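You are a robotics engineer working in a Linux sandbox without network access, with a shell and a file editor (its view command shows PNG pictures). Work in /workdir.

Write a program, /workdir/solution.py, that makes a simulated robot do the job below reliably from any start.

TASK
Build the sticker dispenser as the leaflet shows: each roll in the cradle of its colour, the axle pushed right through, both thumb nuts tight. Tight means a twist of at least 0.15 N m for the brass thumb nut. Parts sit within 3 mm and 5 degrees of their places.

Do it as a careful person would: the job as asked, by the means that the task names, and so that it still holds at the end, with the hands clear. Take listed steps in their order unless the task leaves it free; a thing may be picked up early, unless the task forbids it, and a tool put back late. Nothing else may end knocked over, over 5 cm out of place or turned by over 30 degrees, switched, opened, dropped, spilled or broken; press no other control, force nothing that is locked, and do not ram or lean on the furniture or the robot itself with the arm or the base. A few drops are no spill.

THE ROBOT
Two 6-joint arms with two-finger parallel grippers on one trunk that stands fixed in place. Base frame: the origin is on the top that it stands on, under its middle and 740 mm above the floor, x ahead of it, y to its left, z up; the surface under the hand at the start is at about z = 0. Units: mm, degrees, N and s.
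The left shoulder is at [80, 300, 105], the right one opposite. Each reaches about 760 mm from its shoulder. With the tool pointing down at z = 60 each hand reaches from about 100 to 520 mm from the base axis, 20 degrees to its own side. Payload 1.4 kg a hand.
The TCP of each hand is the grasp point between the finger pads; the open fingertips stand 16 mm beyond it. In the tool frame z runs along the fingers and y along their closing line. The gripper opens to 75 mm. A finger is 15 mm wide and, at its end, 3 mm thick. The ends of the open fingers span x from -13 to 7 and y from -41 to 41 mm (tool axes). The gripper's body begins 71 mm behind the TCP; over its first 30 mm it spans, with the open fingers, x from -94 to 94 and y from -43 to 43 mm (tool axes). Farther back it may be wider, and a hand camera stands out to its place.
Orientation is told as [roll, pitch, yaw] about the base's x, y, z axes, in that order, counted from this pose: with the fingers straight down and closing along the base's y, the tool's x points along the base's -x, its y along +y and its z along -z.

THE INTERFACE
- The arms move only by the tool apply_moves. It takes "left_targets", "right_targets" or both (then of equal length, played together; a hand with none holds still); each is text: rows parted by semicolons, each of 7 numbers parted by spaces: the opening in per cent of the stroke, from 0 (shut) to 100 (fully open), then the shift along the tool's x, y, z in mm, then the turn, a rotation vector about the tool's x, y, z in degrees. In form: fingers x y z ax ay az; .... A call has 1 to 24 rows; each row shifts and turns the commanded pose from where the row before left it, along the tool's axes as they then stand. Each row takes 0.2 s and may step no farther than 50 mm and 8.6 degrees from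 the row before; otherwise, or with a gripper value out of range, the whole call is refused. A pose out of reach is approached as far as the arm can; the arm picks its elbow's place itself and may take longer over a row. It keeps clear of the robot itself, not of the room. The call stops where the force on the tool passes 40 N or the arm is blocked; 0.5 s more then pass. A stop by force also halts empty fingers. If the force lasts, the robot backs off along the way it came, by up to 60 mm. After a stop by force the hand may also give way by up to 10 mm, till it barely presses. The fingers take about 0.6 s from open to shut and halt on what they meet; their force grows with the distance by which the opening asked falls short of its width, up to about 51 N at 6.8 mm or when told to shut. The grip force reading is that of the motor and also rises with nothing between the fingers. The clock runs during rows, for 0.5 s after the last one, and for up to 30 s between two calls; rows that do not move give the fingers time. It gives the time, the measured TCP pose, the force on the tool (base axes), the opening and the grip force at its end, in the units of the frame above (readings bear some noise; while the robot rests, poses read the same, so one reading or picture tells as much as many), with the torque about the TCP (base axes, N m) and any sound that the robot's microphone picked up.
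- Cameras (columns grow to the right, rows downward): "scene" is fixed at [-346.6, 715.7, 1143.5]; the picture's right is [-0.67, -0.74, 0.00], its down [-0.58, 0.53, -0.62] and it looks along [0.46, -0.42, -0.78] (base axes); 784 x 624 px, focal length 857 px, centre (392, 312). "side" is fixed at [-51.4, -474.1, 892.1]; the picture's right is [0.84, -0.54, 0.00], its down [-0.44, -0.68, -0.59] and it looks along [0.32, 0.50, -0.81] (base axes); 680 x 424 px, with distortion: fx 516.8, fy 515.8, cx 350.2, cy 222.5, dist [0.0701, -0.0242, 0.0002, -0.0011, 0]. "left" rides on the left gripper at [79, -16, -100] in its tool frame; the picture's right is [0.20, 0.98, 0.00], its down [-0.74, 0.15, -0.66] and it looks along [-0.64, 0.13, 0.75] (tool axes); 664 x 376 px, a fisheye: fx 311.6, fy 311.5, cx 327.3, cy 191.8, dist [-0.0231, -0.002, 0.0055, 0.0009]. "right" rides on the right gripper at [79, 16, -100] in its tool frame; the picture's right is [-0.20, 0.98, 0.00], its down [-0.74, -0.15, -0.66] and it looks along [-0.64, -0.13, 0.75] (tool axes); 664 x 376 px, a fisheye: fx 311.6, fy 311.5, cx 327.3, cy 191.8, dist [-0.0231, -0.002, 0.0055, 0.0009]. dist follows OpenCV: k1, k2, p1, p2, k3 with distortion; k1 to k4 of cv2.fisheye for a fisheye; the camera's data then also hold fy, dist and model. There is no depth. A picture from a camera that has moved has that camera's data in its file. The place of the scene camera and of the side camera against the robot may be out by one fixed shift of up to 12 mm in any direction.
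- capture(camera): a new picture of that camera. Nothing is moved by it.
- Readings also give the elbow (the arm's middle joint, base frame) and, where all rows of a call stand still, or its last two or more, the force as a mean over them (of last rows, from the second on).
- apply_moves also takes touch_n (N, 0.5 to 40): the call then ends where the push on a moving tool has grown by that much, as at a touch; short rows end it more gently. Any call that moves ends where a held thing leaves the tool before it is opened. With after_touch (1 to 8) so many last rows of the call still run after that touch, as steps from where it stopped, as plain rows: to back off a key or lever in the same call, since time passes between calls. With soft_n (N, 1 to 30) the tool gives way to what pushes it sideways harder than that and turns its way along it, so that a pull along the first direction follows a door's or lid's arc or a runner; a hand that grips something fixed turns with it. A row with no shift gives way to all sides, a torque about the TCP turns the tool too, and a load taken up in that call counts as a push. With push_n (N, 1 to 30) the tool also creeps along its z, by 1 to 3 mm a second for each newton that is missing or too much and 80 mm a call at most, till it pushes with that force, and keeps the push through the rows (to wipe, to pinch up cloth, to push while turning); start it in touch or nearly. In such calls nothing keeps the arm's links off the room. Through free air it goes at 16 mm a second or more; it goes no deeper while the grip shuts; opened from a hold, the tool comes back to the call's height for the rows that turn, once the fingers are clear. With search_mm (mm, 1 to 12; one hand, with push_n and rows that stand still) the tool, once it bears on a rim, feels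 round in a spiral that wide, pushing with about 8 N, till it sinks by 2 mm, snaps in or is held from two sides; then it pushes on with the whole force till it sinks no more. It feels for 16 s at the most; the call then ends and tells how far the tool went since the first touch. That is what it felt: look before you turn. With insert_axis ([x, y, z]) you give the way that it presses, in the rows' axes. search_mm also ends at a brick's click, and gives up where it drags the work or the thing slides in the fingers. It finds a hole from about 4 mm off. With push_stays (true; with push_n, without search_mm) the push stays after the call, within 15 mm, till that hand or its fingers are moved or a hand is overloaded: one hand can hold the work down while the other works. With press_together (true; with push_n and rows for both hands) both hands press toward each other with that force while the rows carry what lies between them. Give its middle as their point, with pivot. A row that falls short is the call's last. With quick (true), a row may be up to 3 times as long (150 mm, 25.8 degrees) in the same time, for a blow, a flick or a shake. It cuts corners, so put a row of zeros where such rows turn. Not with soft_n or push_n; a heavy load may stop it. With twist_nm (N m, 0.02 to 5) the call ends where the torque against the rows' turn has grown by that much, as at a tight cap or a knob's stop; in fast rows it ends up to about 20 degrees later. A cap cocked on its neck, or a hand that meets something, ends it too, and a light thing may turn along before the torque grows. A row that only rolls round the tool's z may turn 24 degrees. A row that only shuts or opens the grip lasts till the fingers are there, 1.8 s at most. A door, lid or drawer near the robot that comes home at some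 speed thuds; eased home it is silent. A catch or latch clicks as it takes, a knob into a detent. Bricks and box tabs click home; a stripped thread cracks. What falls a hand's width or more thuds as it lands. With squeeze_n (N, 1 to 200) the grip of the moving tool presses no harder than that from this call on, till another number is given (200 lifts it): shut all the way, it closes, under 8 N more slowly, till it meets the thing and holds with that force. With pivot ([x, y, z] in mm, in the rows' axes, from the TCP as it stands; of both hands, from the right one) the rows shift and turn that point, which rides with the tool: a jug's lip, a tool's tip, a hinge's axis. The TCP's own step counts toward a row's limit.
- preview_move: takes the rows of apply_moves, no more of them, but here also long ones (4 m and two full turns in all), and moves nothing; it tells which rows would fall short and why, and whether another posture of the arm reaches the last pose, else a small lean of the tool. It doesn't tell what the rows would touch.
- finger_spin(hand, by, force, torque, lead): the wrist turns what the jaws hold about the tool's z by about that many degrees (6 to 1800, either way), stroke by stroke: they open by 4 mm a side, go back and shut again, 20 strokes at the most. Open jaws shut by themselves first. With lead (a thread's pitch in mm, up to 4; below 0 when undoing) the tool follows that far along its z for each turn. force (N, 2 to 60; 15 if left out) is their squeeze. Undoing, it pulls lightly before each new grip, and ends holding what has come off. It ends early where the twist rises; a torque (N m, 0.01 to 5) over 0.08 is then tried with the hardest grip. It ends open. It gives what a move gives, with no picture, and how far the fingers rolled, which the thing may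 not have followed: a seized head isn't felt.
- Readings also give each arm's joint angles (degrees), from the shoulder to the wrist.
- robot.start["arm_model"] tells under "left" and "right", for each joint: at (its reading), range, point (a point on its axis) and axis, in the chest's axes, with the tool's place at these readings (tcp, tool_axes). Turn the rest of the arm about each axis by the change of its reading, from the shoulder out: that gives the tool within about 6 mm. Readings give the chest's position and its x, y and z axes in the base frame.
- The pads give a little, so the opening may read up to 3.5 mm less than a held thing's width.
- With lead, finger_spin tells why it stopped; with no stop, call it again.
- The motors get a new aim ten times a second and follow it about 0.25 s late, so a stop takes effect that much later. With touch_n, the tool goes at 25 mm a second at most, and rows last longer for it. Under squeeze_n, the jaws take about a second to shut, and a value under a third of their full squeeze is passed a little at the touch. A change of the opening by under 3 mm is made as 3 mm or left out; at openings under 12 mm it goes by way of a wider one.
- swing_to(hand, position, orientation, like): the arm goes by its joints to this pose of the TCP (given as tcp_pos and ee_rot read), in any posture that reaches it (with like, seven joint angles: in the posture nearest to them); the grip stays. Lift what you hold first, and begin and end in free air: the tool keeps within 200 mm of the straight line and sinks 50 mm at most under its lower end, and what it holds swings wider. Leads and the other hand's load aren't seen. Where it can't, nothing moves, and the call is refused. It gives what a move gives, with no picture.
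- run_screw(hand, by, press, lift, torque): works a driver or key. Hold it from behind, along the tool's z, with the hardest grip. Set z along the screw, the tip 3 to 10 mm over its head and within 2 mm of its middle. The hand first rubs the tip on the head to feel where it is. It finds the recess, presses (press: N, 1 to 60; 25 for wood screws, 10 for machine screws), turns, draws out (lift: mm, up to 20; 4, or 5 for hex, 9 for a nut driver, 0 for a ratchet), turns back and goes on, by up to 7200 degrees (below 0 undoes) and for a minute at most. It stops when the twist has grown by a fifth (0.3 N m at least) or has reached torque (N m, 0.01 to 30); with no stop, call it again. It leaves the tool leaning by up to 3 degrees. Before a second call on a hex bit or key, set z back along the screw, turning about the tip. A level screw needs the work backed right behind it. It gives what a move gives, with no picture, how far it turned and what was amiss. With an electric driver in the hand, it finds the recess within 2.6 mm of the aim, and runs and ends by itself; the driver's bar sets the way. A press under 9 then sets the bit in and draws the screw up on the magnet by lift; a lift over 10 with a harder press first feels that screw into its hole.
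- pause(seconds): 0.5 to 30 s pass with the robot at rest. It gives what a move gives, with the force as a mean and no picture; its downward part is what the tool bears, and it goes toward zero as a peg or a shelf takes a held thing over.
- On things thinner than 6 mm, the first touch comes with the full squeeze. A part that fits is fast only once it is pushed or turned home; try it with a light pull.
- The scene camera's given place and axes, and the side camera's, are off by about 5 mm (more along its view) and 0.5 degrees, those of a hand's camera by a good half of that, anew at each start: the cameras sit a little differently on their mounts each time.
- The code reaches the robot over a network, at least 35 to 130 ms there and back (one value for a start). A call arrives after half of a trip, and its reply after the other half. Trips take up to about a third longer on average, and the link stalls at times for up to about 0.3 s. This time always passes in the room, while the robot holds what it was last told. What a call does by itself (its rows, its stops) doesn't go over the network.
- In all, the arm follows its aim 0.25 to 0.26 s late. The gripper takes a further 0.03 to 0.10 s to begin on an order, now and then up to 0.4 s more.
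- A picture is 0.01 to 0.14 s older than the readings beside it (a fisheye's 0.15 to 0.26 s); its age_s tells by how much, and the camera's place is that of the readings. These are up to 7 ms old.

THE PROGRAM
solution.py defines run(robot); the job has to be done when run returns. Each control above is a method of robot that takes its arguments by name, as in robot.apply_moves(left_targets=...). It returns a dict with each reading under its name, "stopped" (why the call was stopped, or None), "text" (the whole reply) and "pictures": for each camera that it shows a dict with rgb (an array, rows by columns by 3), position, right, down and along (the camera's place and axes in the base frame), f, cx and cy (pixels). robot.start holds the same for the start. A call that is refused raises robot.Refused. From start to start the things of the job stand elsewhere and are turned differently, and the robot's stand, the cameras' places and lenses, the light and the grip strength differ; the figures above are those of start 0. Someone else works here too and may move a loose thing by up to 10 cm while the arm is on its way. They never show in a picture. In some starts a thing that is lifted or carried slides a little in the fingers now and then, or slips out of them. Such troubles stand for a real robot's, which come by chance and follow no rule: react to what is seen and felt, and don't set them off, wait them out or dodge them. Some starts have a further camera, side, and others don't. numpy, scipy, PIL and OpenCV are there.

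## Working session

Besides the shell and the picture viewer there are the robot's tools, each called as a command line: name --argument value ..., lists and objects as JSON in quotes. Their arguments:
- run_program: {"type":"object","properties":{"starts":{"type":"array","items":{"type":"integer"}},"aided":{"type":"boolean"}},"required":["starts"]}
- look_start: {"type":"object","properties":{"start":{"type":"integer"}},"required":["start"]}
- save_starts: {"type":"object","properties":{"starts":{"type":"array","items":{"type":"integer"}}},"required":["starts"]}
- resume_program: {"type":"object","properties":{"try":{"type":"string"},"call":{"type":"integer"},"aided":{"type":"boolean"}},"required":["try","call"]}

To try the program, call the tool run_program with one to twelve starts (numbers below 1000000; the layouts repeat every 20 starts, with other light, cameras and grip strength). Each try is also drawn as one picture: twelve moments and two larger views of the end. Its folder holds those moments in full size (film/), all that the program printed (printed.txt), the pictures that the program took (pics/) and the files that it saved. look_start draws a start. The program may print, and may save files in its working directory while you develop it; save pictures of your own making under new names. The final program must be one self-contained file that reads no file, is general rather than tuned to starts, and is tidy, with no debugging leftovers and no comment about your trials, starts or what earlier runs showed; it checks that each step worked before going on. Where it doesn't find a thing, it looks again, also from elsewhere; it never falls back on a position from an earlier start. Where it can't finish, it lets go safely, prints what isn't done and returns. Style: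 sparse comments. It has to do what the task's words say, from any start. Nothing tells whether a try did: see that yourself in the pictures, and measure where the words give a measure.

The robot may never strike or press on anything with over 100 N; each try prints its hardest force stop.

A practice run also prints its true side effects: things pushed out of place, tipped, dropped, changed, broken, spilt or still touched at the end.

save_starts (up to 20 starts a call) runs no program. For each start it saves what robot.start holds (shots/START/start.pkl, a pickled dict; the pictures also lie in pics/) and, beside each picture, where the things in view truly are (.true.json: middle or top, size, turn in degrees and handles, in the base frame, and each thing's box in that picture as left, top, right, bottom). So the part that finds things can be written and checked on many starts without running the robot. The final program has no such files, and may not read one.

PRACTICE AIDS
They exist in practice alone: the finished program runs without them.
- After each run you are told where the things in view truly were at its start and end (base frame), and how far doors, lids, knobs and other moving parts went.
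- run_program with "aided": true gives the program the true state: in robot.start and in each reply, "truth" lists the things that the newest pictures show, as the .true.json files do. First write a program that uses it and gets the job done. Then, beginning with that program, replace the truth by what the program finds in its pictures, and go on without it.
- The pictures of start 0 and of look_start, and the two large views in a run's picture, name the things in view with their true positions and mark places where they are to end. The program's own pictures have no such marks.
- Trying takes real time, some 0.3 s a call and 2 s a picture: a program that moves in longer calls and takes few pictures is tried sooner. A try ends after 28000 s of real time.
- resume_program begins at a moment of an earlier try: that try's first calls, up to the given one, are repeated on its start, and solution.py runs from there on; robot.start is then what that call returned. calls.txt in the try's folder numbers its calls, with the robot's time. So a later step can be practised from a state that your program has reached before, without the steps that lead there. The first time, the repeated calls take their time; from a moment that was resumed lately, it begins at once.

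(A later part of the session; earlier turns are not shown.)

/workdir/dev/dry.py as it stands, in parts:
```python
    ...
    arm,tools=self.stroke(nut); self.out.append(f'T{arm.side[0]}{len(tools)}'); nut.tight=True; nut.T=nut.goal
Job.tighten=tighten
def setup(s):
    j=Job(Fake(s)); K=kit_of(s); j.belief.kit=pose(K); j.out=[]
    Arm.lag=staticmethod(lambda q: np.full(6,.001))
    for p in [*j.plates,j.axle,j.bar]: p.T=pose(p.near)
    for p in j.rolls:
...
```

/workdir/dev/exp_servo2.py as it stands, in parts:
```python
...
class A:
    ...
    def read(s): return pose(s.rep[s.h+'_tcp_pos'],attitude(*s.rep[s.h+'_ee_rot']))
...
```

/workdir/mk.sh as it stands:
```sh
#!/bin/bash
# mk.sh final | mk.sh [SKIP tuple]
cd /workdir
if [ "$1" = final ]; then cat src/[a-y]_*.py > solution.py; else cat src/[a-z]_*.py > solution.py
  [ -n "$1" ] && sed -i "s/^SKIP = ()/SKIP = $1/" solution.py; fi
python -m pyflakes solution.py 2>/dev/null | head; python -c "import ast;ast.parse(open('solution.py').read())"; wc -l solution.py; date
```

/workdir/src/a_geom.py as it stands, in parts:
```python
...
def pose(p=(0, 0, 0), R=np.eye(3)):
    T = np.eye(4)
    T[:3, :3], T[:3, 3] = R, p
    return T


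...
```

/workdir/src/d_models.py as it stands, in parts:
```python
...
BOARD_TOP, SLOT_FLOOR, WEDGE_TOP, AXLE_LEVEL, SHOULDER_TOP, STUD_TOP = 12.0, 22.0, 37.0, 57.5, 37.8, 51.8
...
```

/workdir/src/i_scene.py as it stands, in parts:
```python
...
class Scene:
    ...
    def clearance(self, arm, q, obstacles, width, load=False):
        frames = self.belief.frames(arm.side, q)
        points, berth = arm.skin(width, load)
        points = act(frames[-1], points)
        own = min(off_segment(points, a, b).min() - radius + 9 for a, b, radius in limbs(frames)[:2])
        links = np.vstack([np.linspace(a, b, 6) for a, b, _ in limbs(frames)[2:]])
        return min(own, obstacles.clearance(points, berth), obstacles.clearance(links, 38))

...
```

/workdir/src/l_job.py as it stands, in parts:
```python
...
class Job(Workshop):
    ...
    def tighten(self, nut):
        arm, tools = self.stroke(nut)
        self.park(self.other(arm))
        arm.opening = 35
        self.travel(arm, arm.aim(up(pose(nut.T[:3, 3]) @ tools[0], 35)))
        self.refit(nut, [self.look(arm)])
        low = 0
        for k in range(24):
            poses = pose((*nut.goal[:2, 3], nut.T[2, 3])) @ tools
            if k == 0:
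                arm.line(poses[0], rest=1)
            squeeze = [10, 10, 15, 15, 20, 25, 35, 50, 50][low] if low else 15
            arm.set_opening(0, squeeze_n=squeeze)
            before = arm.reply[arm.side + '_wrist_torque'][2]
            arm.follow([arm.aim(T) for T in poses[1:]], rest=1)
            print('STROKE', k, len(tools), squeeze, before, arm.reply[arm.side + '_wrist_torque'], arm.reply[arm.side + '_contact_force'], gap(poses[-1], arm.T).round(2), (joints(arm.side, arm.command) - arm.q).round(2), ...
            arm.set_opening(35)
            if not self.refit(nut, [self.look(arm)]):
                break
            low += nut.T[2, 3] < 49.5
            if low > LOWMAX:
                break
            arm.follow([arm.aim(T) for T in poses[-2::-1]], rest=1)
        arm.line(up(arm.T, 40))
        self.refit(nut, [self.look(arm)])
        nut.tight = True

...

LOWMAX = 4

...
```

```bash
cd /workdir && export OMP_NUM_THREADS=1; sed -i 's/ - radius + 9 for a, b, radius in limbs(frames)\[:2\])/ - radius for (a, b, _), radius in zip(limbs(frames), (32, 20)))/' src/i_scene.py; grep -n "own = " src/i_scene.py; python dev/dry.py 0 2>&1 | uniq; ./mk.sh "('plate','roll','axle')"
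```

```text
81:        own = min(off_segment(points, a, b).min() - radius for (a, b, _), radius in zip(limbs(frames), (32, 20)))
145:            own = hand is arm
Traceback (most recent call last):
  File "/workdir/dev/dry.py", line 60, in <module>
    else: j.install(p)
          ~~~~~~~~~^^^
  File "/workdir/src/l_job.py", line 226, in install
    if part.T is None and not self.find(part):
                              ~~~~~~~~~^^^^^^
  File "/workdir/src/k_hands.py", line 68, in find
    merit, T = detect(part, close[-3:], self.obstacles(), spot)
               ~~~~~~^^^^^^^^^^^^^^^^^^^^^^^^^^^^^^^^^^^^^^^^^^
  File "/workdir/src/h_find.py", line 65, in detect
    leads = [(lead, part.size / 2 + 6) for lead in colour_leads(part, views, 6 + 1.2 * part.size, 7)]
                                                   ~~~~~~~~~~~~^^^^^^^^^^^^^^^^^^^^^^^^^^^^^^^^^^^^^
  File "/workdir/src/h_find.py", line 20, in colour_leads
    if level not in view.open:
                    ^^^^^^^^^
AttributeError: 'V' object has no attribute 'open'
0 pur:r3.7 yel:l1.9 gre:r2.3 blu:r1.4 red:r1.4 ora:r1.3 axl:r5.0w19.6 W pee:l1.1 W thu:l0.9 Tl24 thu:r5.1>[ -55. -255.] sim 300 cpu 7
1848 solution.py
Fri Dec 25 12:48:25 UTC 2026
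```

```bash
cd /workdir && sed -i 's/^LOWMAX = 4/LOWMAX = 7/; s/for k in range(24):/for k in range(30):/' src/l_job.py && python - <<'EOF'
f='/workdir/dev/dry.py'
s=open(f).read()
s=s.replace("Job.tighten=tighten\n","Job.tighten=tighten\ndef fnd(self,p,views=()):\n    p.T=pose((*self.move.end[:2,3],BOARD_TOP+6)); return True\nJob.find=fnd\n")
open(f,'w').write(s)
EOF
./mk.sh "('plate','roll','axle')"
```

```text
1848 solution.py
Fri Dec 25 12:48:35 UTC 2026
```

run_program --starts '[0,1,15]'

```text
start 0: the program ran to its end; ended at 128 s after 59 calls; force stops 0; side effects: none; picture: runs/014_start0/film.png
truly, at the start (base frame, mm): divider plate middle [340.0, 490.0, 36.0], turned 0.0 degrees; divider plate middle [340.0, 451.0, 36.0], turned 0.0 degrees; divider plate middle [340.0, 412.0, 36.0], turned 0.0 degrees; divider plate middle [340.0, 373.0, 36.0], turned 0.0 degrees; divider plate middle [340.0, 334.0, 36.0], turned 0.0 degrees; divider plate middle [340.0, 295.0, 36.0], turned 0.0 degrees; divider plate middle [340.0, 256.0, 36.0], turned 0.0 degrees; purple sticker roll middle [425.0, -251.0, 40.0], turned 125.0 degrees; yellow sticker roll middle [265.0, -135.0, 40.0], turned -90.0 degrees; green sticker roll middle [404.0, -335.0, 40.0], turned -107.0 degrees; blue sticker roll middle [373.0, -80.0, 40.0], turned -58.0 degrees; red sticker roll middle [215.0, -297.0, 40.0], turned 93.0 degrees; orange sticker roll middle [203.0, -204.0, 40.0], turned 23.0 degrees; steel axle middle [410.0, 80.0, 28.0], turned -90.0 degrees; peel bar middle [200.0, 375.0, 27.0], turned -90.0 degrees; brass thumb nut middle [147.0, -176.0, 18.0], turned -84.0 degrees
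truly, at the end (base frame, mm): divider plate middle [340.0, 490.0, 36.0], turned 0.0 degrees; divider plate middle [340.0, 451.0, 36.0], turned 0.0 degrees; divider plate middle [340.0, 412.0, 36.0], turned 0.0 degrees; divider plate middle [340.0, 373.0, 36.0], turned 0.0 degrees; divider plate middle [340.0, 334.0, 36.0], turned 0.0 degrees; divider plate middle [340.0, 295.0, 36.0], turned 0.0 degrees; divider plate middle [340.0, 256.0, 36.0], turned 0.0 degrees; purple sticker roll middle [425.0, -251.0, 40.0], turned 125.0 degrees; yellow sticker roll middle [265.0, -135.0, 40.0], turned -90.0 degrees; green sticker roll middle [404.0, -335.0, 40.0], turned -107.0 degrees; blue sticker roll middle [373.0, -80.0, 40.0], turned -58.0 degrees; red sticker roll middle [215.0, -297.0, 40.0], turned 93.0 degrees; orange sticker roll middle [203.0, -204.0, 40.0], turned 23.0 degrees; steel axle middle [410.0, 80.0, 28.0], turned -90.0 degrees; peel bar middle [217.0, 81.0, 41.0], turned 90.0 degrees; brass thumb nut middle [147.0, -176.0, 18.0], turned -84.0 degrees

start 1: the program ran to its end; ended at 1408 s after 592 calls; force stops 0; side effects: none; picture: runs/014_start1/film.png
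truly, at the start (base frame, mm): divider plate middle [390.0, 490.0, 36.0], turned 0.0 degrees; divider plate middle [390.0, 451.0, 36.0], turned 0.0 degrees; divider plate middle [390.0, 412.0, 36.0], turned 0.0 degrees; divider plate middle [390.0, 373.0, 36.0], turned 0.0 degrees; divider plate middle [390.0, 334.0, 36.0], turned 0.0 degrees; divider plate middle [390.0, 295.0, 36.0], turned 0.0 degrees; divider plate middle [390.0, 256.0, 36.0], turned 0.0 degrees; purple sticker roll middle [482.0, -213.0, 40.0], turned -4.0 degrees; yellow sticker roll middle [315.0, -135.0, 40.0], turned -90.0 degrees; green sticker roll middle [474.0, -317.0, 40.0], turned -177.0 degrees; blue sticker roll middle [366.0, -76.0, 40.0], turned 85.0 degrees; red sticker roll middle [315.0, -305.0, 40.0], turned -90.0 degrees; orange sticker roll middle [322.0, -250.0, 40.0], turned -122.0 degrees; steel axle middle [460.0, 80.0, 28.0], turned -90.0 degrees; peel bar middle [250.0, 375.0, 27.0], turned -90.0 degrees; brass thumb nut middle [230.0, -180.0, 18.0], turned -90.0 degrees
truly, at the end (base frame, mm): divider plate middle [390.0, 490.0, 36.0], turned 0.0 degrees; divider plate middle [390.0, 451.0, 36.0], turned 0.0 degrees; divider plate middle [390.0, 412.0, 36.0], turned 0.0 degrees; divider plate middle [390.0, 373.0, 36.0], turned 0.0 degrees; divider plate middle [390.0, 334.0, 36.0], turned 0.0 degrees; divider plate middle [390.0, 295.0, 36.0], turned 0.0 degrees; divider plate middle [390.0, 256.0, 36.0], turned 0.0 degrees; purple sticker roll middle [482.0, -213.0, 40.0], turned -4.0 degrees; yellow sticker roll middle [315.0, -135.0, 40.0], turned -90.0 degrees; green sticker roll middle [474.0, -317.0, 40.0], turned -177.0 degrees; blue sticker roll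 middle [366.0, -76.0, 40.0], turned 85.0 degrees; red sticker roll middle [315.0, -305.0, 40.0], turned -90.0 degrees; orange sticker roll middle [322.0, -250.0, 40.0], turned -122.0 degrees; steel axle middle [460.0, 80.0, 28.0], turned -90.0 degrees; peel bar middle [268.0, 80.0, 41.0], turned 90.0 degrees; brass thumb nut middle [230.0, -180.0, 18.0], turned -90.0 degrees

start 15: the program ran to its end; ended at 873 s after 380 calls; force stops 0; side effects: none; picture: runs/014_start15/film.png
truly, at the start (base frame, mm): divider plate middle [340.0, 440.0, 36.0], turned 0.0 degrees; divider plate middle [340.0, 401.0, 36.0], turned 0.0 degrees; divider plate middle [340.0, 362.0, 36.0], turned 0.0 degrees; divider plate middle [340.0, 323.0, 36.0], turned 0.0 degrees; divider plate middle [340.0, 284.0, 36.0], turned 0.0 degrees; divider plate middle [340.0, 245.0, 36.0], turned 0.0 degrees; divider plate middle [340.0, 206.0, 36.0], turned 0.0 degrees; purple sticker roll middle [396.0, -245.0, 40.0], turned -90.0 degrees; yellow sticker roll middle [265.0, -185.0, 40.0], turned -90.0 degrees; green sticker roll middle [338.0, -376.0, 40.0], turned 6.0 degrees; blue sticker roll middle [369.0, -133.0, 40.0], turned -75.0 degrees; red sticker roll middle [262.0, -375.0, 40.0], turned 137.0 degrees; orange sticker roll middle [283.0, -305.0, 40.0], turned -136.0 degrees; steel axle middle [410.0, 30.0, 28.0], turned -90.0 degrees; peel bar middle [200.0, 325.0, 27.0], turned -90.0 degrees; brass thumb nut middle [125.0, -227.0, 6.0], turned 174.0 degrees
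truly, at the end (base frame, mm): divider plate middle [340.0, 440.0, 36.0], turned 0.0 degrees; divider plate middle [340.0, 401.0, 36.0], turned 0.0 degrees; divider plate middle [340.0, 362.0, 36.0], turned 0.0 degrees; divider plate middle [340.0, 323.0, 36.0], turned 0.0 degrees; divider plate middle [340.0, 284.0, 36.0], turned 0.0 degrees; divider plate middle [340.0, 245.0, 36.0], turned 0.0 degrees; divider plate middle [340.0, 206.0, 36.0], turned 0.0 degrees; purple sticker roll middle [396.0, -245.0, 40.0], turned -90.0 degrees; yellow sticker roll middle [265.0, -185.0, 40.0], turned -90.0 degrees; green sticker roll middle [338.0, -376.0, 40.0], turned 6.0 degrees; blue sticker roll middle [369.0, -133.0, 40.0], turned -76.0 degrees; red sticker roll middle [262.0, -375.0, 40.0], turned 136.0 degrees; orange sticker roll middle [283.0, -305.0, 40.0], turned -136.0 degrees; steel axle middle [410.0, 30.0, 28.0], turned -90.0 degrees; peel bar middle [215.0, 30.0, 40.0], turned 90.0 degrees; brass thumb nut middle [125.0, -227.0, 6.0], turned 174.0 degrees
```

```bash
cd /workdir && grep "detect thumb\|study\|PLAN\|Trying\|Trouble\|Error\|REPLY" runs/014_start1/printed.txt | cut -c1-200; echo; grep "STROKE\|refit thumb" runs/014_start1/printed.txt | cut -c1-200 | head -70;  echo; tail -12 runs/014_start0/printed.txt | cut -c1-200
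```

```text
  detect thumb nut 1 0.86 [3, 4, 5, 6] [-114.9 -299.2   17.8] y [0. 1. 0.] z [-0.01 -0.    1.  ] 1s
  detect thumb nut 2 0.85 [3, 4, 5, 6] [ -99.9 -260.1   17.7] y [-0.01  1.    0.01] z [-0.   -0.01  1.  ] 1s
  study red roll True [ -15.22 -385.28   39.53]
PLAN peel bar left cost 1.1 final w 20 z [ 0.  0. -1.] [ 0.  0. -1.] 0.1s
PLAN thumb nut 1 right cost 0.1 via [-112.  -80.   18.] w 22 z [ 0.01  0.   -1.  ] [ 0.  0. -1.] 0.2s
PLAN thumb nut 1 left cost 0.1 final w 22 z [ 0.   -0.01 -1.  ] [ 0.  0. -1.] 0.1s
    REPLY stopped in row 22 (left hand): the held thing left the tool; the commanded pose is now the measured one ['stopped in row 22 (left hand): the held thing left the tool; the commanded pose is n
Trying again: the left arm halted: stopped in row 22 (left hand): the held thing left the tool; the commanded pose is now the measured one.
    REPLY stopped in row 24 (left hand): the held thing left the tool; the commanded pose is now the measured one ['stopped in row 24 (left hand): the held thing left the tool; the commanded pose is n
Trying again: the left arm halted: stopped in row 24 (left hand): the held thing left the tool; the commanded pose is now the measured one.
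    REPLY stopped (left hand): the held thing left the tool; the commanded pose is now the measured one ['stopped (left hand): the held thing left the tool; the commanded pose is now the measured one'
    REPLY None ["left hand out of reach, approached as far as the arm can: row 1 (row 1: the arm can't take that pose from this posture; short by 0.0 mm and 4.0 degrees)"]
Trying again: the left arm halted: out of reach.
    REPLY stopped in row 20 (left hand): the held thing left the tool; the commanded pose is now the measured one ['stopped in row 20 (left hand): the held thing left the tool; the commanded pose is n
Trying again: the left arm halted: stopped in row 20 (left hand): the held thing left the tool; the commanded pose is now the measured one.
    REPLY stopped in row 19 (left hand): the held thing left the tool; the commanded pose is now the measured one ['stopped in row 19 (left hand): the held thing left the tool; the commanded pose is n
Trying again: the left arm halted: stopped in row 19 (left hand): the held thing left the tool; the commanded pose is now the measured one.
    REPLY stopped in row 10 (left hand): the held thing left the tool; the commanded pose is now the measured one ['stopped in row 10 (left hand): the held thing left the tool; the commanded pose is n
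Trying again: the left arm halted: stopped in row 10 (left hand): the held thing left the tool; the commanded pose is now the measured one.
    REPLY stopped in row 19 (left hand): the held thing left the tool; the commanded pose is now the measured one ['stopped in row 19 (left hand): the held thing left the tool; the commanded pose is n
Trying again: the left arm halted: stopped in row 19 (left hand): the held thing left the tool; the commanded pose is now the measured one.
    raise Trouble(f'the {part.name} could not be put in its place')
<run_path>.Trouble: the thumb nut 1 could not be put in its place

  refit thumb nut 1 ok 0.73 n68 [-114.7 -299.2   17.8] off 417.7 mm 0.6 deg
  refit thumb nut 1 ok 0.73 n68 [-112.7  -80.3   18. ] off 203.2 mm 0.3 deg
  refit thumb nut 1 ok 0.73 n68 [-112.4  -80.3   17.8] off 203.1 mm 0.1 deg
  refit thumb nut 1 ok 0.73 n68 [-61.9 113.7  54.2] off 5.2 mm 0.3 deg
  refit thumb nut 1 ok 0.83 n76 [-62.3 114.1  54.4] off 5.4 mm 0.2 deg
STROKE 0 24 15 0.01 [0.02, 0.05, 0.12] [3.6, -1.6, -0.5] [-0.2  -1.83 -3.43 -0.13  0.5   0.3 ] [-0.06 -1.23  0.43  0.18  0.36 -0.73] 20.1
  refit thumb nut 1 ok 0.64 n61 [-62.2 114.1  54.5] off 5.5 mm 0.2 deg
STROKE 1 24 15 0.04 [-0.01, 0.05, 0.08] [2.4, -1.3, 1.2] [ 0.06 -1.76 -0.86 -0.34  0.39  0.53] [-0.29 -0.96  0.8  -0.25  0.6  -0.83] 20.1
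  refit thumb nut 1 ok 0.63 n60 [-62.2 114.5  54.4] off 5.5 mm 0.5 deg
STROKE 2 24 15 -0.01 [0.02, -0.05, 0.1] [3.9, -1.5, 0.7] [-0.23 -1.37 -1.29 -0.03  0.44  0.44] [-0.17 -1.09  0.77 -0.33  0.36 -0.86] 20.7
  refit thumb nut 1 ok 0.62 n59 [-62.3 114.5  54.2] off 5.3 mm 0.5 deg
STROKE 3 24 15 0.03 [0.02, 0.17, 0.11] [2.8, -1.4, 1.6] [ 0.1  -0.82 -0.79  0.    0.25  0.36] [-0.21 -0.91  0.72 -0.31  0.19 -0.73] 21.0
  refit thumb nut 1 ok 0.65 n62 [-62.3 114.7  53.9] off 5.0 mm 0.6 deg
STROKE 4 24 15 -0.02 [0.03, 0.09, 0.12] [3.4, -1.3, 1.2] [ 0.17 -0.17 -1.8   0.12  0.17  0.38] [-0.25 -0.91  0.46 -0.06  0.15 -0.71] 21.3
  refit thumb nut 1 ok 0.66 n63 [-62.3 114.8  53.7] off 4.7 mm 0.8 deg
STROKE 5 24 15 -0.04 [-0.07, 0.04, 0.11] [2.9, -0.2, 0.3] [ 0.04 -1.45 -2.1   0.02  0.35  0.38] [-0.12 -1.14  0.63 -0.1   0.25 -0.85] 20.1
  refit thumb nut 1 ok 0.68 n64 [-62.4 115.   53.4] off 4.6 mm 0.9 deg
STROKE 6 24 15 -0.06 [0.04, 0.06, 0.09] [3.7, -0.8, 1.0] [ 0.32 -1.65 -2.66  0.18  0.48  0.19] [-0.06 -1.41  0.73 -0.11  0.18 -0.71] 20.1
  refit thumb nut 1 ok 0.64 n61 [-62.3 115.   53. ] off 4.1 mm 0.9 deg
STROKE 7 24 15 -0.02 [-0.04, 0.03, 0.07] [3.9, -1.0, 0.8] [ 0.04 -0.22 -2.45  0.17  0.6   0.19] [-0.34 -1.26  0.62 -0.26  0.3  -0.44] 20.7
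  refit thumb nut 1 ok 0.64 n61 [-62.4 114.9  52.6] off 3.7 mm 1.0 deg
STROKE 8 24 15 -0.04 [0.03, -0.02, 0.08] [3.0, -1.0, 0.8] [ 0.18  0.01 -2.5   0.37  0.61  0.4 ] [-0.32 -1.41  0.71 -0.33  0.09 -0.66] 21.0
  refit thumb nut 1 ok 0.63 n60 [-62.4 115.   52. ] off 3.2 mm 1.1 deg
STROKE 9 24 15 -0.02 [0.03, 0.02, 0.1] [3.7, -0.6, 0.7] [-0.09  0.52 -2.11  0.62  0.53  0.2 ] [-0.2  -1.33  0.69 -0.46 -0.04 -0.59] 21.0
  refit thumb nut 1 ok 0.57 n55 [-62.3 115.1  51.6] off 2.9 mm 1.1 deg
STROKE 10 24 15 -0.04 [-0.02, 0.04, 0.07] [2.7, -0.4, 0.3] [ 0.13  1.86 -2.6   0.78  0.77  0.  ] [-0.45 -1.47  0.68 -0.59 -0.12 -0.14] 20.1
  refit thumb nut 1 ok 0.57 n55 [-62.1 115.3  51.3] off 2.7 mm 1.2 deg
STROKE 11 24 15 0.0 [0.09, 0.1, 0.07] [3.3, -2.6, 2.3] [ 0.11  0.91 -2.66  0.45  0.41 -0.08] [-0.3  -1.13  0.4  -0.18  0.03 -0.2 ] 20.1
  refit thumb nut 1 ok 0.55 n53 [-62.3 115.5  51. ] off 2.5 mm 1.6 deg
STROKE 12 24 15 0.0 [-0.02, 0.0, 0.05] [2.3, -2.5, 1.0] [ 1.86 -6.75 -3.15 -1.34  0.27  0.14] [-0.05 -1.34  0.8   0.79  1.54 -0.7 ] 20.1
  refit thumb nut 1 ok 0.50 n49 [-62.2 115.5  50.8] off 2.4 mm 1.8 deg
  refit thumb nut 1 ok 0.83 n76 [-61.8 113.2  50.4] off 1.6 mm 1.3 deg
STROKE 0 24 15 -0.02 [-0.02, 0.02, 0.19] [3.7, -1.9, 0.5] [ 0.42 -1.15 -1.54 -0.45 -0.01  1.32] [-0.28 -0.7   0.43  0.21  0.29 -1.41] 20.7
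  refit thumb nut 1 ok 0.52 n50 [-62.1 115.   50.1] off 1.5 mm 1.3 deg
STROKE 1 24 15 0.0 [-0.06, 0.01, 0.18] [2.6, -1.0, 0.8] [ 0.1  -1.04 -0.93 -0.34 -0.01  1.22] [-0.37 -0.66  0.51  0.03  0.31 -1.44] 20.7
  refit thumb nut 1 ok 0.52 n51 [-62.2 115.   50. ] off 1.4 mm 1.5 deg
STROKE 2 24 15 0.01 [-0.02, 0.07, 0.22] [1.4, 0.2, 0.5] [-0.02 -0.66 -1.05 -0.13 -0.29  0.94] [-0.18 -0.47  0.27  0.18 -0.12 -1.35] 20.7
  refit thumb nut 1 ok 0.52 n50 [-62.3 115.1  50.2] off 1.6 mm 1.5 deg
STROKE 3 24 15 -0.02 [-0.03, 0.17, 0.18] [4.8, -1.0, 2.1] [ 0.36 -1.1  -0.96 -0.07 -0.09  0.84] [-0.17 -0.76  0.56 -0.01 -0.06 -1.26] 20.7
  refit thumb nut 1 ok 0.51 n50 [-62.3 114.9  50.1] off 1.5 mm 1.6 deg
STROKE 4 24 15 0.01 [-0.04, -0.01, 0.17] [3.0, -1.9, 1.5] [ 0.23 -1.68 -1.22 -0.29 -0.05  1.15] [-0.22 -0.76  0.53  0.11  0.06 -1.52] 20.7
  refit thumb nut 1 ok 0.48 n47 [-62.3 115.   50.1] off 1.5 mm 1.6 deg
STROKE 5 24 15 0.05 [0.05, -0.17, 0.18] [4.2, -2.4, 2.5] [ 1.44 -3.9  -1.43 -0.78 -0.19  1.06] [-0.16 -0.88  0.68  0.48  0.51 -1.49] 20.4
  refit thumb nut 1 ok 0.51 n50 [-62.3 115.1  50.2] off 1.6 mm 1.6 deg
STROKE 6 24 15 -0.03 [-0.1, -0.03, 0.25] [1.0, 1.6, -0.1] [ 0.24 -1.3  -1.33 -0.35  0.08  1.06] [-0.36 -0.77  0.53  0.06  0.33 -1.29] 20.4
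  refit thumb nut 1 ok 0.42 n42 [-62.4 115.2  50.3] off 1.8 mm 1.6 deg
STROKE 7 24 15 -0.02 [0.03, -0.01, 0.2] [2.2, -2.1, 0.9] [ 0.45 -1.6  -1.08 -0.13  0.02  1.26] [-0.22 -0.93  0.71 -0.04  0.32 -1.63] 20.4
  refit thumb nut 1 ok 0.52 n50 [-62.3 115.   50.2] off 1.6 mm 1.6 deg
STROKE 8 24 15 0.03 [-0.01, 0.12, 0.15] [3.5, -1.9, 1.3] [ 0.65 -1.51 -1.53 -0.13  0.03  1.06] [-0.24 -0.97  0.64  0.06  0.2  -1.41] 20.4
  refit thumb nut 1 ok 0.51 n50 [-62.4 115.1  50.1] off 1.6 mm 1.7 deg
STROKE 9 24 15 -0.02 [-0.05, -0.09, 0.22] [2.3, -1.1, 0.4] [ 1.4  -3.44 -1.2  -0.4   0.03  0.87] [-0.1  -1.16  0.94  0.09  0.38 -1.36] 20.4
  refit thumb nut 1 ok 0.51 n50 [-62.2 115.1  50.2] off 1.6 mm 1.6 deg
STROKE 10 24 15 -0.04 [0.02, -0.1, 0.19] [2.8, -2.8, 1.0] [ 1.37 -3.36 -1.35 -0.51  0.34  0.96] [-0.29 -1.33  1.08 -0.06  0.8  -1.27] 20.1
  refit thumb nut 1 ok 0.46 n45 [-62.2 115.1  50.2] off 1.6 mm 1.6 deg
STROKE 11 24 15 -0.05 [0.01, 0.02, 0.18] [3.3, -2.0, 2.2] [ 0.86 -1.8  -1.73 -0.19  0.56  0.86] [-0.41 -1.41  1.   -0.27  0.59 -1.04] 20.4
  refit thumb nut 1 ok 0.51 n50 [-62.1 115.   50.1] off 1.5 mm 1.5 deg
STROKE 12 24 15 -0.04 [0.01, -0.04, 0.14] [3.9, -1.4, 1.0] [ 1.49 -3.27 -1.93 -0.71  0.32  0.77] [-0.39 -1.23  0.87  0.17  0.86 -0.98] 20.1
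  refit thumb nut 1 ok 0.47 n46 [-62.2 115.   50. ] off 1.4 mm 1.5 deg
  refit thumb nut 1 ok 0.79 n60 [-61.9 113.5  49.8] off 0.9 mm 1.1 deg
STROKE 0 24 15 -0.02 [0.03, 0.07, 0.09] [5.1, -6.0, 1.9] [  4.74 -12.8   -0.96  -3.13  -1.04   0.13] [ 0.36 -0.49  0.78  2.04  2.06 -0.97] 9.3
  refit thumb nut 1 ok 0.81 n62 [-61.9 113.6  49.7] off 0.8 mm 0.7 deg
STROKE 0 24 15 -0.08 [-0.05, 0.06, 0.2] [3.5, -2.0, 0.2] [ 0.57 -1.24 -2.12 -0.42 -0.04  1.27] [-0.36 -0.76  0.35  0.37  0.41 -1.39] 20.1
  refit thumb nut 1 ok 0.53 n43 [-62.  114.8  49.7] off 1.1 mm 1.0 deg
STROKE 1 24 15 0.0 [0.02, 0.04, 0.14] [5.0, -2.7, 2.6] [ 0.41 -1.09 -1.16 -0.41 -0.13  0.77] [-0.34 -0.55  0.37  0.2   0.15 -1.03] 20.4
  refit thumb nut 1 ok 0.47 n40 [-62.  114.8  49.7] off 1.0 mm 1.3 deg
STROKE 2 24 15 -0.05 [-0.02, 0.07, 0.18] [3.4, -2.2, 2.0] [ 0.74 -1.16 -1.51 -0.63 -0.33  0.98] [-0.44 -0.38  0.17  0.53  0.16 -1.14] 20.1
  refit thumb nut 1 ok 0.47 n39 [-62.  114.7  49.7] off 1.0 mm 1.2 deg
STROKE 3 24 15 -0.02 [-0.01, 0.11, 0.16] [5.3, -2.8, 1.4] [ 0.46 -1.44 -1.49 -0.44 -0.28  0.89] [-0.25 -0.5   0.25  0.4   0.15 -1.23] 20.4
  refit thumb nut 1 ok 0.53 n44 [-62.1 114.8  49.7] off 1.1 mm 1.4 deg
STROKE 4 24 15 0.02 [0.07, 0.07, 0.16] [3.8, -2.8, 1.4] [ 0.49 -1.41 -1.1  -0.35 -0.16  0.78] [-0.25 -0.61  0.43  0.19  0.23 -1.13] 20.1

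  File "solution.py", line 1742, in work
    self.install(part)
    ~~~~~~~~~~~~^^^^^^
  File "solution.py", line 1834, in _inst
    if not any(k in part.name for k in SKIP): _install(self, part)
                                              ~~~~~~~~^^^^^^^^^^^^
  File "solution.py", line 1737, in install
    raise Trouble(f'the {part.name} could not be put in its place')
<run_path>.Trouble: the thumb nut 1 could not be put in its place
kit [275.14  86.1    0.  ]
real 166s cpu 32s pics 24
                                                                                                                                                                                                        
```

View /workdir/runs/014_start1/film.png

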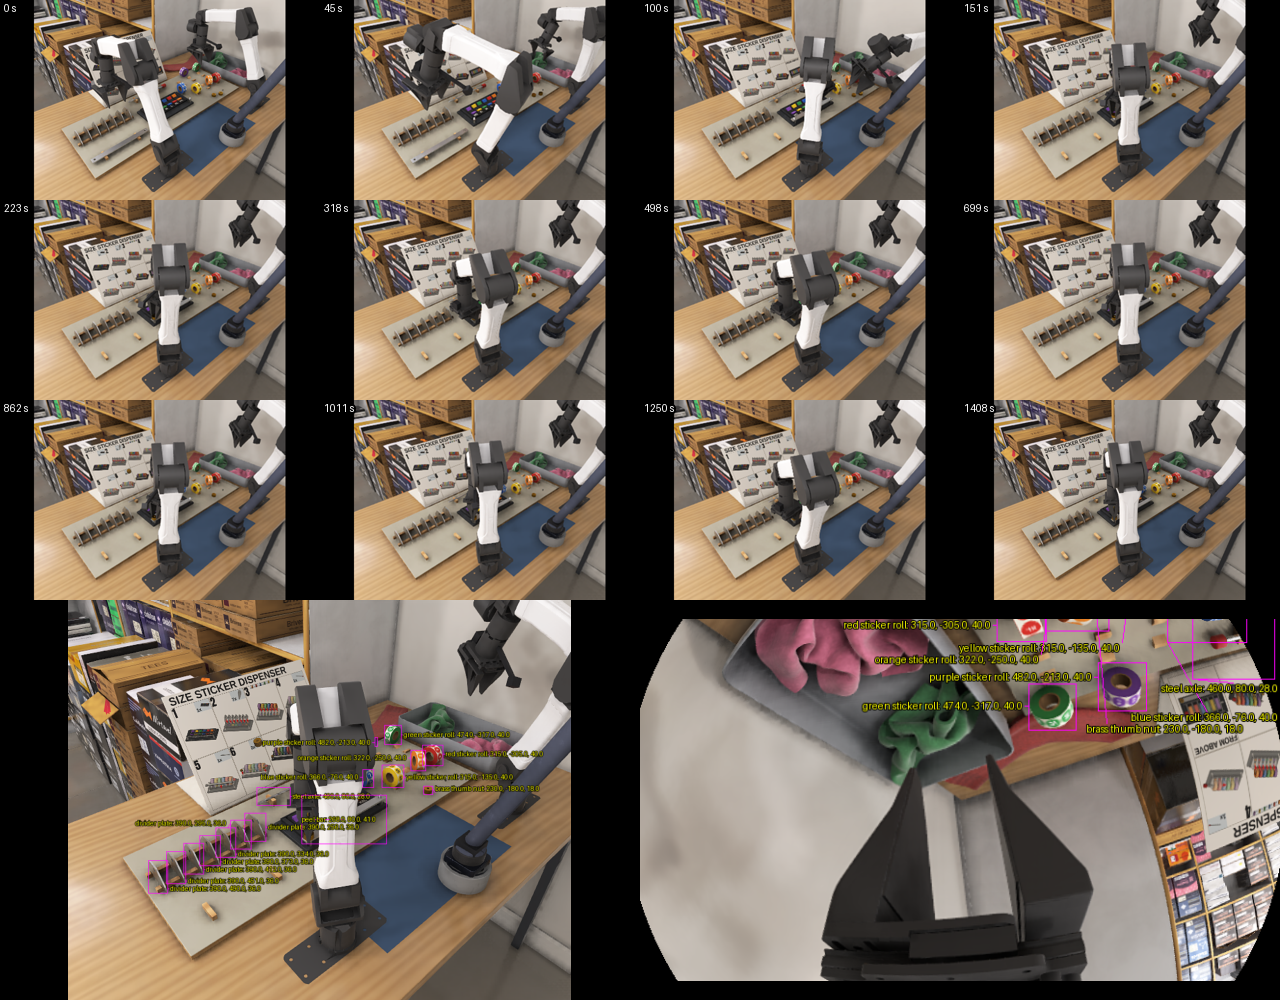

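```bash
cd /workdir && grep "opening 0" runs/014_start1/printed.txt | awk '{print $5}' | sort -n | uniq -c | head -20 | tr '\n' ';'; echo; grep -h "opening 0 -> [1-4]\.[0-9] " runs/009_start*/printed.txt | awk '{print int($5)}' | sort -n | uniq -c | tr '\n' ';'; echo; grep "detect thumb\|study\|PLAN\|Trying\|Trouble\|Error\|REPLY\|refit thumb" runs/014_start0/printed.txt | cut -c1-200; echo;  grep "detect thumb\|study\|PLAN\|Trying\|Trouble\|Error" runs/014_start15/printed.txt | cut -c1-160; grep "STROKE" runs/014_start15/printed.txt | cut -c1-160 | head -24
```

```text
      2 7.6;      2 7.8;      1 8.0;      1 8.1;      1 8.2;      2 9.0;      1 9.2;      1 9.5;      1 9.6;      1 9.7;      1 10.2;      1 10.3;      1 10.4;      2 10.6;      2 10.8;      1 10.9;      1 11.1;      1 11.2;      1 11.8;      2 12.4;
      4 49;      3 50;      3 53;      4 54;      1 56;     10 57;      3 58;      1 59;      6 60;
  detect thumb nut 1 0.57 [3, 4, 5, 6] [-151.9 -351.5   10.5] y [-0.01 -0.    1.  ] z [1.   0.03 0.01] 4s
  detect thumb nut 2 0.00 [3, 4, 5, 6] 4s
  study blue roll True [  92.97 -159.71   39.59]
  detect thumb nut 2 0.78 [5, 6, 12] [-133.  -256.1   17.9] y [-0.01  1.    0.01] z [ 0.   -0.01  1.  ] 0s
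  study thumb nut 2 True [-132.88 -256.13   17.79]
PLAN peel bar left cost 1.1 final w 20 z [ 0.  0. -1.] [ 0.  0. -1.] 0.1s
Trying again: no hand can bring the thumb nut 1 to its place.
Trying again: no hand can bring the thumb nut 1 to its place.
Trying again: no hand can bring the thumb nut 1 to its place.
Trying again: no hand can bring the thumb nut 1 to its place.
Trying again: no hand can bring the thumb nut 1 to its place.
Trying again: no hand can bring the thumb nut 1 to its place.
Trying again: no hand can bring the thumb nut 1 to its place.
    raise Trouble(f'the {part.name} could not be put in its place')
<run_path>.Trouble: the thumb nut 1 could not be put in its place

  detect thumb nut 1 0.91 [3, 4, 5, 6] [-111.1 -353.9   18.2] y [0.01 1.   0.01] z [-0.01 -0.01  1.  ] 0s
  detect thumb nut 2 0.80 [3, 4, 5, 6] [-155.2 -256.9    6.4] y [-0.01  1.   -0.01] z [0.02 0.01 1.  ] 1s
PLAN peel bar left cost 1.1 final w 20 z [ 0.  0. -1.] [ 0.  0. -1.] 0.1s
PLAN thumb nut 1 right cost 2.4 final w 22 z [-0.14 -0.08 -0.99] [-0.12  0.12 -0.98] 0.0s
Trying again: the right arm halted: out of reach.
PLAN thumb nut 1 right cost 2.4 final w 22 z [-0.12 -0.11 -0.99] [-0.12  0.12 -0.98] 0.1s
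Trying again: the right arm halted: out of reach.
Trying again: the left arm halted: stopped in row 9 (left hand): the held thing left the tool; the commanded pose is now the measured one.
PLAN thumb nut 1 left cost 0.1 final w 22 z [-0.02  0.05 -1.  ] [ 0.  0. -1.] 0.0s
Trying again: the left arm halted: stopped in row 24 (left hand): the held thing left the tool; the commanded pose is now the measured one.
Trying again: the left arm halted: stopped in row 15 (left hand): the held thing left the tool; the commanded pose is now the measured one.
Trying again: the left arm halted: stopped in row 24 (left hand): the held thing left the tool; the commanded pose is now the measured one.
Trying again: the left arm halted: stopped in row 18 (left hand): the held thing left the tool; the commanded pose is now the measured one.
    raise Trouble(f'the {part.name} could not be put in its place')
<run_path>.Trouble: the thumb nut 1 could not be put in its place
STROKE 0 24 15 -0.06 [0.0, 0.13, 0.1] [4.6, -0.9, -1.3] [ 0.05  1.38 -2.47  0.33  0.39  0.54] [-0.51 -0.99  0.34  0.33 -0.13 -0.55] 20.0
STROKE 1 24 15 0.0 [0.14, 0.12, 0.06] [4.3, -2.5, 1.1] [ 0.35  1.27 -0.33  0.14 -0.02  0.37] [-0.44 -0.52  0.42  0.26 -0.36 -0.52] 20.3
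STROKE 2 24 15 -0.02 [0.07, 0.06, 0.1] [2.1, -1.1, -0.2] [ 0.21  1.89 -0.18  0.57 -0.06  0.19] [-0.29 -0.66  0.52  0.04 -0.68 -0.5 ] 20.8
STROKE 3 24 15 0.0 [0.08, 0.07, 0.14] [3.1, -0.1, 0.6] [ 0.43  2.35  0.23  0.75 -0.34  0.31] [-0.2  -0.58  0.51  0.04 -1.02 -0.71] 21.1
STROKE 4 24 15 0.02 [0.04, 0.03, 0.11] [2.6, -1.8, 0.1] [ 0.18  2.72  0.59  0.89 -0.12  0.44] [-0.27 -0.69  0.68 -0.26 -0.96 -0.77] 21.3
STROKE 5 24 15 -0.04 [0.08, -0.01, 0.09] [3.7, -3.2, 0.8] [ 0.22  2.21  0.71  0.82 -0.1   0.36] [-0.24 -0.73  0.77 -0.27 -0.92 -0.72] 20.0
STROKE 6 24 15 -0.01 [0.02, 0.02, 0.08] [4.7, -2.9, 0.7] [ 0.3   3.04  0.53  1.04 -0.03  0.57] [-0.34 -0.83  0.79 -0.4  -1.   -0.83] 20.0
STROKE 7 24 15 -0.04 [0.08, 0.09, 0.12] [3.1, 0.5, -0.9] [-0.1   3.6   0.32  1.05  0.01  0.48] [-0.36 -0.71  0.63 -0.38 -1.   -0.73] 20.3
STROKE 8 24 15 -0.08 [0.03, -0.02, 0.08] [3.6, -2.1, 0.4] [ 0.02  3.55 -0.21  0.87  0.1   0.4 ] [-0.48 -0.68  0.51 -0.21 -0.82 -0.52] 20.8
STROKE 9 24 15 0.0 [-0.02, 0.03, 0.11] [3.7, -0.5, 0.1] [0.08 4.74 0.46 1.43 0.2  0.72] [-0.52 -0.95  0.83 -0.75 -1.08 -0.81] 21.1
STROKE 10 24 15 -0.08 [0.04, 0.01, 0.06] [4.3, -1.5, 0.3] [-0.14  2.82 -0.08  1.07 -0.1   0.41] [-0.17 -0.82  0.64 -0.24 -1.09 -0.85] 21.3
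STROKE 11 24 15 -0.02 [0.06, 0.04, 0.12] [4.1, -0.9, 0.9] [-0.14  4.76 -0.05  1.94  0.02  0.83] [-0.21 -1.25  0.9  -0.81 -1.52 -1.25] 20.0
STROKE 12 24 15 -0.04 [-0.04, 0.05, 0.11] [4.7, 0.2, 1.8] [-0.2  11.11  2.11  3.19 -0.41  0.54] [-0.35 -0.7   0.62 -1.77 -2.66 -0.85] 16.1
STROKE 0 24 15 -0.08 [-0.1, -0.1, 0.18] [1.5, -2.0, 1.4] [-1.21  0.24 -1.66 -0.35  0.31  1.15] [-0.37 -0.46  0.15  0.77  0.19 -1.2 ] 21.3
STROKE 1 24 15 -0.03 [-0.03, 0.02, 0.2] [3.8, -2.1, -0.5] [-0.51  0.56 -0.19 -0.1   0.15  1.16] [-0.47 -0.5   0.5   0.37 -0.13 -1.28] 21.3
STROKE 2 24 15 -0.04 [0.02, 0.17, 0.14] [2.0, 1.0, 0.1] [-0.57  0.92  0.39 -0.2   0.22  1.17] [-0.59 -0.36  0.52  0.25 -0.02 -1.17] 21.1
STROKE 3 24 15 -0.08 [-0.01, 0.07, 0.18] [3.9, -1.6, 0.5] [-0.51  0.91  0.38 -0.39  0.33  1.07] [-0.72 -0.28  0.46  0.3   0.19 -0.94] 21.1
STROKE 4 24 15 -0.1 [-0.14, 0.07, 0.21] [5.3, -3.4, 0.2] [-0.72  0.46  1.26 -0.3   0.3   0.97] [-0.55 -0.31  0.69  0.05  0.1  -1.01] 21.3
STROKE 5 24 15 0.0 [-0.1, 0.03, 0.2] [3.2, -2.2, 2.5] [-0.34  0.46  1.06 -0.46  0.7   1.07] [-0.9  -0.5   0.85 -0.06  0.52 -0.76] 21.1
STROKE 6 24 15 -0.07 [-0.08, -0.01, 0.18] [2.6, -1.5, 0.8] [-0.49  0.7   1.38 -0.18  0.46  1.17] [-0.68 -0.49  0.88 -0.14  0.16 -1.08] 21.1
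STROKE 7 24 15 0.0 [-0.03, 0.13, 0.17] [3.4, -2.0, 1.8] [-0.37  1.09  2.28 -0.12  0.21  0.88] [-0.57 -0.26  0.85 -0.24 -0.07 -0.9 ] 21.3
STROKE 8 24 15 -0.1 [0.0, 0.1, 0.21] [3.2, -2.4, 1.4] [-0.52  0.72  2.61 -0.32  0.15  0.97] [-0.55 -0.11  0.81 -0.16  0.01 -1.01] 21.1
STROKE 9 24 15 -0.07 [-0.11, -0.06, 0.17] [2.7, -1.6, 0.2] [-0.31  0.84  3.07 -0.1   0.52  1.18] [-0.73 -0.49  1.26 -0.64  0.17 -1.04] 21.1
STROKE 10 24 15 -0.03 [-0.02, 0.02, 0.14] [2.0, -0.3, 0.3] [-0.6   0.79  3.07  0.02  0.41  1.28] [-0.58 -0.49  1.24 -0.63  0.   -1.29] 21.1
```

```bash
cd /workdir && sed -n '/PLAN thumb nut 1/,$p' runs/014_start15/printed.txt | grep -v "^    line\|^    shake" | cut -c1-330 | head -75
```

```text
PLAN thumb nut 1 right cost 2.4 final w 22 z [-0.14 -0.08 -0.99] [-0.12  0.12 -0.98] 0.0s
  [104] travel left [ 20. -20.  95.  80.   0.   0.] err [-0.6 -0.   0.5  0.4  0.1 -0.1]
  [109] travel right [  4. -17. 133.  72.  -3.  22.] err [-0.4 -0.6 -0.5 -0.1  0.3 -0.2]
[109] pic 27 right kit 0.74/685 [ 2.08  0.87 -0.28  0.03 -0.44  0.13] 
  refit thumb nut 1 ok 0.72 n66 [-111.  -354.2   18.3] off 471.8 mm 0.9 deg
    REPLY None ["right hand out of reach, approached as far as the arm can: row 2 (row 2: the arm would meet the robot's body; short by 4.0 mm and 0.0 degrees)"]
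Trying again: the right arm halted: out of reach.
    opening 40 -> 40.0 0.0
PLAN thumb nut 1 right cost 2.4 final w 22 z [-0.12 -0.11 -0.99] [-0.12  0.12 -0.98] 0.1s
  [116] travel right [  9. -20. 135.  72.  -4.  31.] err [ 0.3  0.   0.4 -0.1 -0.2 -0.1]
[116] pic 28 right kit 0.69/422 [ 0.22 -0.01 -0.45  0.07 -0.01 -0.33] 
  refit thumb nut 1 ok 0.68 n62 [-111.1 -354.4   18.4] off 471.9 mm 0.8 deg
    opening 0 -> 20.8 20.8
  [128] travel right [  61.   38.   64.   74.   11. -111.] err [-0.1 -1.9  1.4 -0.  -0.2  0.1]
[128] pic 29 right kit 0.90/617 [ 1.89 -1.22 -2.06 -0.41 -0.07 -0.12] 
  held thumb nut 1 0.80/40 v1 at [ 2.2 -3.9 23.4 -0.2  0.   0. ] hold [-1.5 -0.1 11.9]
[138] pic 30 right kit 0.89/577 [-0.15 -0.22 -0.23 -0.04  0.01 -0.05] 
  held thumb nut 1 0.78/39 v1 at [-0.9 -0.  15.1  0.4  0.2  0. ] hold [-1.4 -0.1 11.9]
[148] pic 31 right kit 0.91/568 [-0.46  0.03  0.08 -0.02 -0.03  0.1 ] 
  held thumb nut 1 0.72/37 v1 at [-0.6 -0.1 11.3 -0.1  0.   0. ] hold [-1.4 -0.1 11.7]
[157] pic 32 right kit 0.89/572 [-0.2   0.1  -0.17  0.    0.04  0.01] 
  held thumb nut 1 0.72/37 v1 at [-0.4  0.6 13.3  0.3  0.1 -0. ] hold [-1.3 -0.1 11.7]
[160] pic 33 right kit 0.89/573 [-0.01 -0.15  0.02 -0.01 -0.03 -0.01] 
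  held thumb nut 1 0.67/34 v1 at [ 0.3 -0.4 13.2 -0.1  0.   0. ] hold [-1.3 -0.1 11.7]
[162] pic 34 right kit 0.86/524 [-0.19 -0.31 -0.02 -0.06  0.02  0.02] 
  held thumb nut 1 0.75/38 v1 at [ 0.  -0.1  5.4  0.1 -0.   0. ] hold [-1.3 -0.1 11.6]
    opening 34 -> 33.8 0.2
[165] pic 35 right kit 0.90/649 [-1.27  0.79 -0.3  -0.    0.    0.2 ] 
  refit thumb nut 1 ok 0.76 n69 [-61.9 114.   54.6] off 5.6 mm 0.4 deg
    opening 34 -> 33.8 0.0
    REPLY None ['right hand out of reach, approached as far as the arm can: row 9 (row 9: joint 4 at its end (1 is at the shoulder); short by 4.0 mm and 1.0 degrees)']
Trying again: the right arm halted: out of reach.
  [175] travel right [-20. -20.  95.  80.   0.   0.] err [ 0.2  1.1 -0.3  0.2 -0.1 -0.1]
  [178] travel left [-35. -15. 123.  72.   2. 111.] err [ 0.4  0.6 -2.1  0.4  0.5 -0.2]
[178] pic 36 left kit 0.52/249 [ 0.5  -0.96 -0.5   0.08 -0.3  -0.11] 
  refit thumb nut 1 ok 0.85 n78 [-60.2 115.4  55. ] off 6.4 mm 0.2 deg
    opening 0 -> 20.0 14.6
STROKE 0 24 15 -0.06 [0.0, 0.13, 0.1] [4.6, -0.9, -1.3] [ 0.05  1.38 -2.47  0.33  0.39  0.54] [-0.51 -0.99  0.34  0.33 -0.13 -0.55] 20.0
    opening 35 -> 35.1 0.0
[189] pic 37 left kit 0.55/310 [ 0.7   0.55 -0.05 -0.05 -0.22  0.21] 
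  refit thumb nut 1 ok 0.71 n68 [-60.9 113.8  55.7] off 6.8 mm 0.5 deg
    opening 0 -> 20.8 14.8
STROKE 1 24 15 0.0 [0.14, 0.12, 0.06] [4.3, -2.5, 1.1] [ 0.35  1.27 -0.33  0.14 -0.02  0.37] [-0.44 -0.52  0.42  0.26 -0.36 -0.52] 20.3
    opening 35 -> 35.1 0.0
[204] pic 38 left kit 0.59/329 [ 0.46  0.47 -0.3   0.05 -0.18  0.14] 
  refit thumb nut 1 ok 0.74 n70 [-61.1 114.4  55.8] off 6.9 mm 0.8 deg
    opening 0 -> 21.1 14.5
STROKE 2 24 15 -0.02 [0.07, 0.06, 0.1] [2.1, -1.1, -0.2] [ 0.21  1.89 -0.18  0.57 -0.06  0.19] [-0.29 -0.66  0.52  0.04 -0.68 -0.5 ] 20.8
    opening 35 -> 34.6 0.0
[218] pic 39 left kit 0.70/395 [ 0.98  0.82 -0.55  0.12 -0.3   0.18] 
  refit thumb nut 1 ok 0.74 n70 [-61.1 115.   55.6] off 6.8 mm 1.1 deg
    opening 0 -> 21.1 16.4
STROKE 3 24 15 0.0 [0.08, 0.07, 0.14] [3.1, -0.1, 0.6] [ 0.43  2.35  0.23  0.75 -0.34  0.31] [-0.2  -0.58  0.51  0.04 -1.02 -0.71] 21.1
    opening 35 -> 35.1 0.2
[233] pic 40 left kit 0.75/420 [ 0.62  0.63 -0.39  0.06 -0.27  0.18] 
  refit thumb nut 1 ok 0.75 n70 [-61.1 115.2  55.2] off 6.4 mm 1.4 deg
    opening 0 -> 21.3 15.1
STROKE 4 24 15 0.02 [0.04, 0.03, 0.11] [2.6, -1.8, 0.1] [ 0.18  2.72  0.59  0.89 -0.12  0.44] [-0.27 -0.69  0.68 -0.26 -0.96 -0.77] 21.3
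    opening 35 -> 35.1 0.0
[248] pic 41 left kit 0.77/434 [ 0.91  0.53 -0.41  0.08 -0.29  0.17] 
  refit thumb nut 1 ok 0.76 n71 [-61.4 115.3  54.9] off 6.1 mm 1.5 deg
    opening 0 -> 21.3 13.5
STROKE 5 24 15 -0.04 [0.08, -0.01, 0.09] [3.7, -3.2, 0.8] [ 0.22  2.21  0.71  0.82 -0.1   0.36] [-0.24 -0.73  0.77 -0.27 -0.92 -0.72] 20.0
    opening 35 -> 34.8 0.0
[264] pic 42 left kit 0.81/454 [-0.12  0.07 -0.48  0.07 -0.15  0.01] 
  refit thumb nut 1 ok 0.66 n63 [-61.5 115.4  54.6] off 5.8 mm 1.6 deg
    opening 0 -> 20.5 11.8
STROKE 6 24 15 -0.01 [0.02, 0.02, 0.08] [4.7, -2.9, 0.7] [ 0.3   3.04  0.53  1.04 -0.03  0.57] [-0.34 -0.83  0.79 -0.4  -1.   -0.83] 20.0
    opening 35 -> 35.1 0.0
[279] pic 43 left kit 0.81/445 [ 0.44  0.37 -0.19  0.06 -0.21  0.11] 
  refit thumb nut 1 ok 0.59 n57 [-61.4 115.7  54.3] off 5.6 mm 2.1 deg
    opening 0 -> 20.8 14.3
STROKE 7 24 15 -0.04 [0.08, 0.09, 0.12] [3.1, 0.5, -0.9] [-0.1   3.6   0.32  1.05  0.01  0.48] [-0.36 -0.71  0.63 -0.38 -1.   -0.73] 20.3
    opening 35 -> 35.4 0.1
[294] pic 44 left kit 0.81/453 [ 0.77  0.82 -0.22  0.1  -0.22  0.21] 
```

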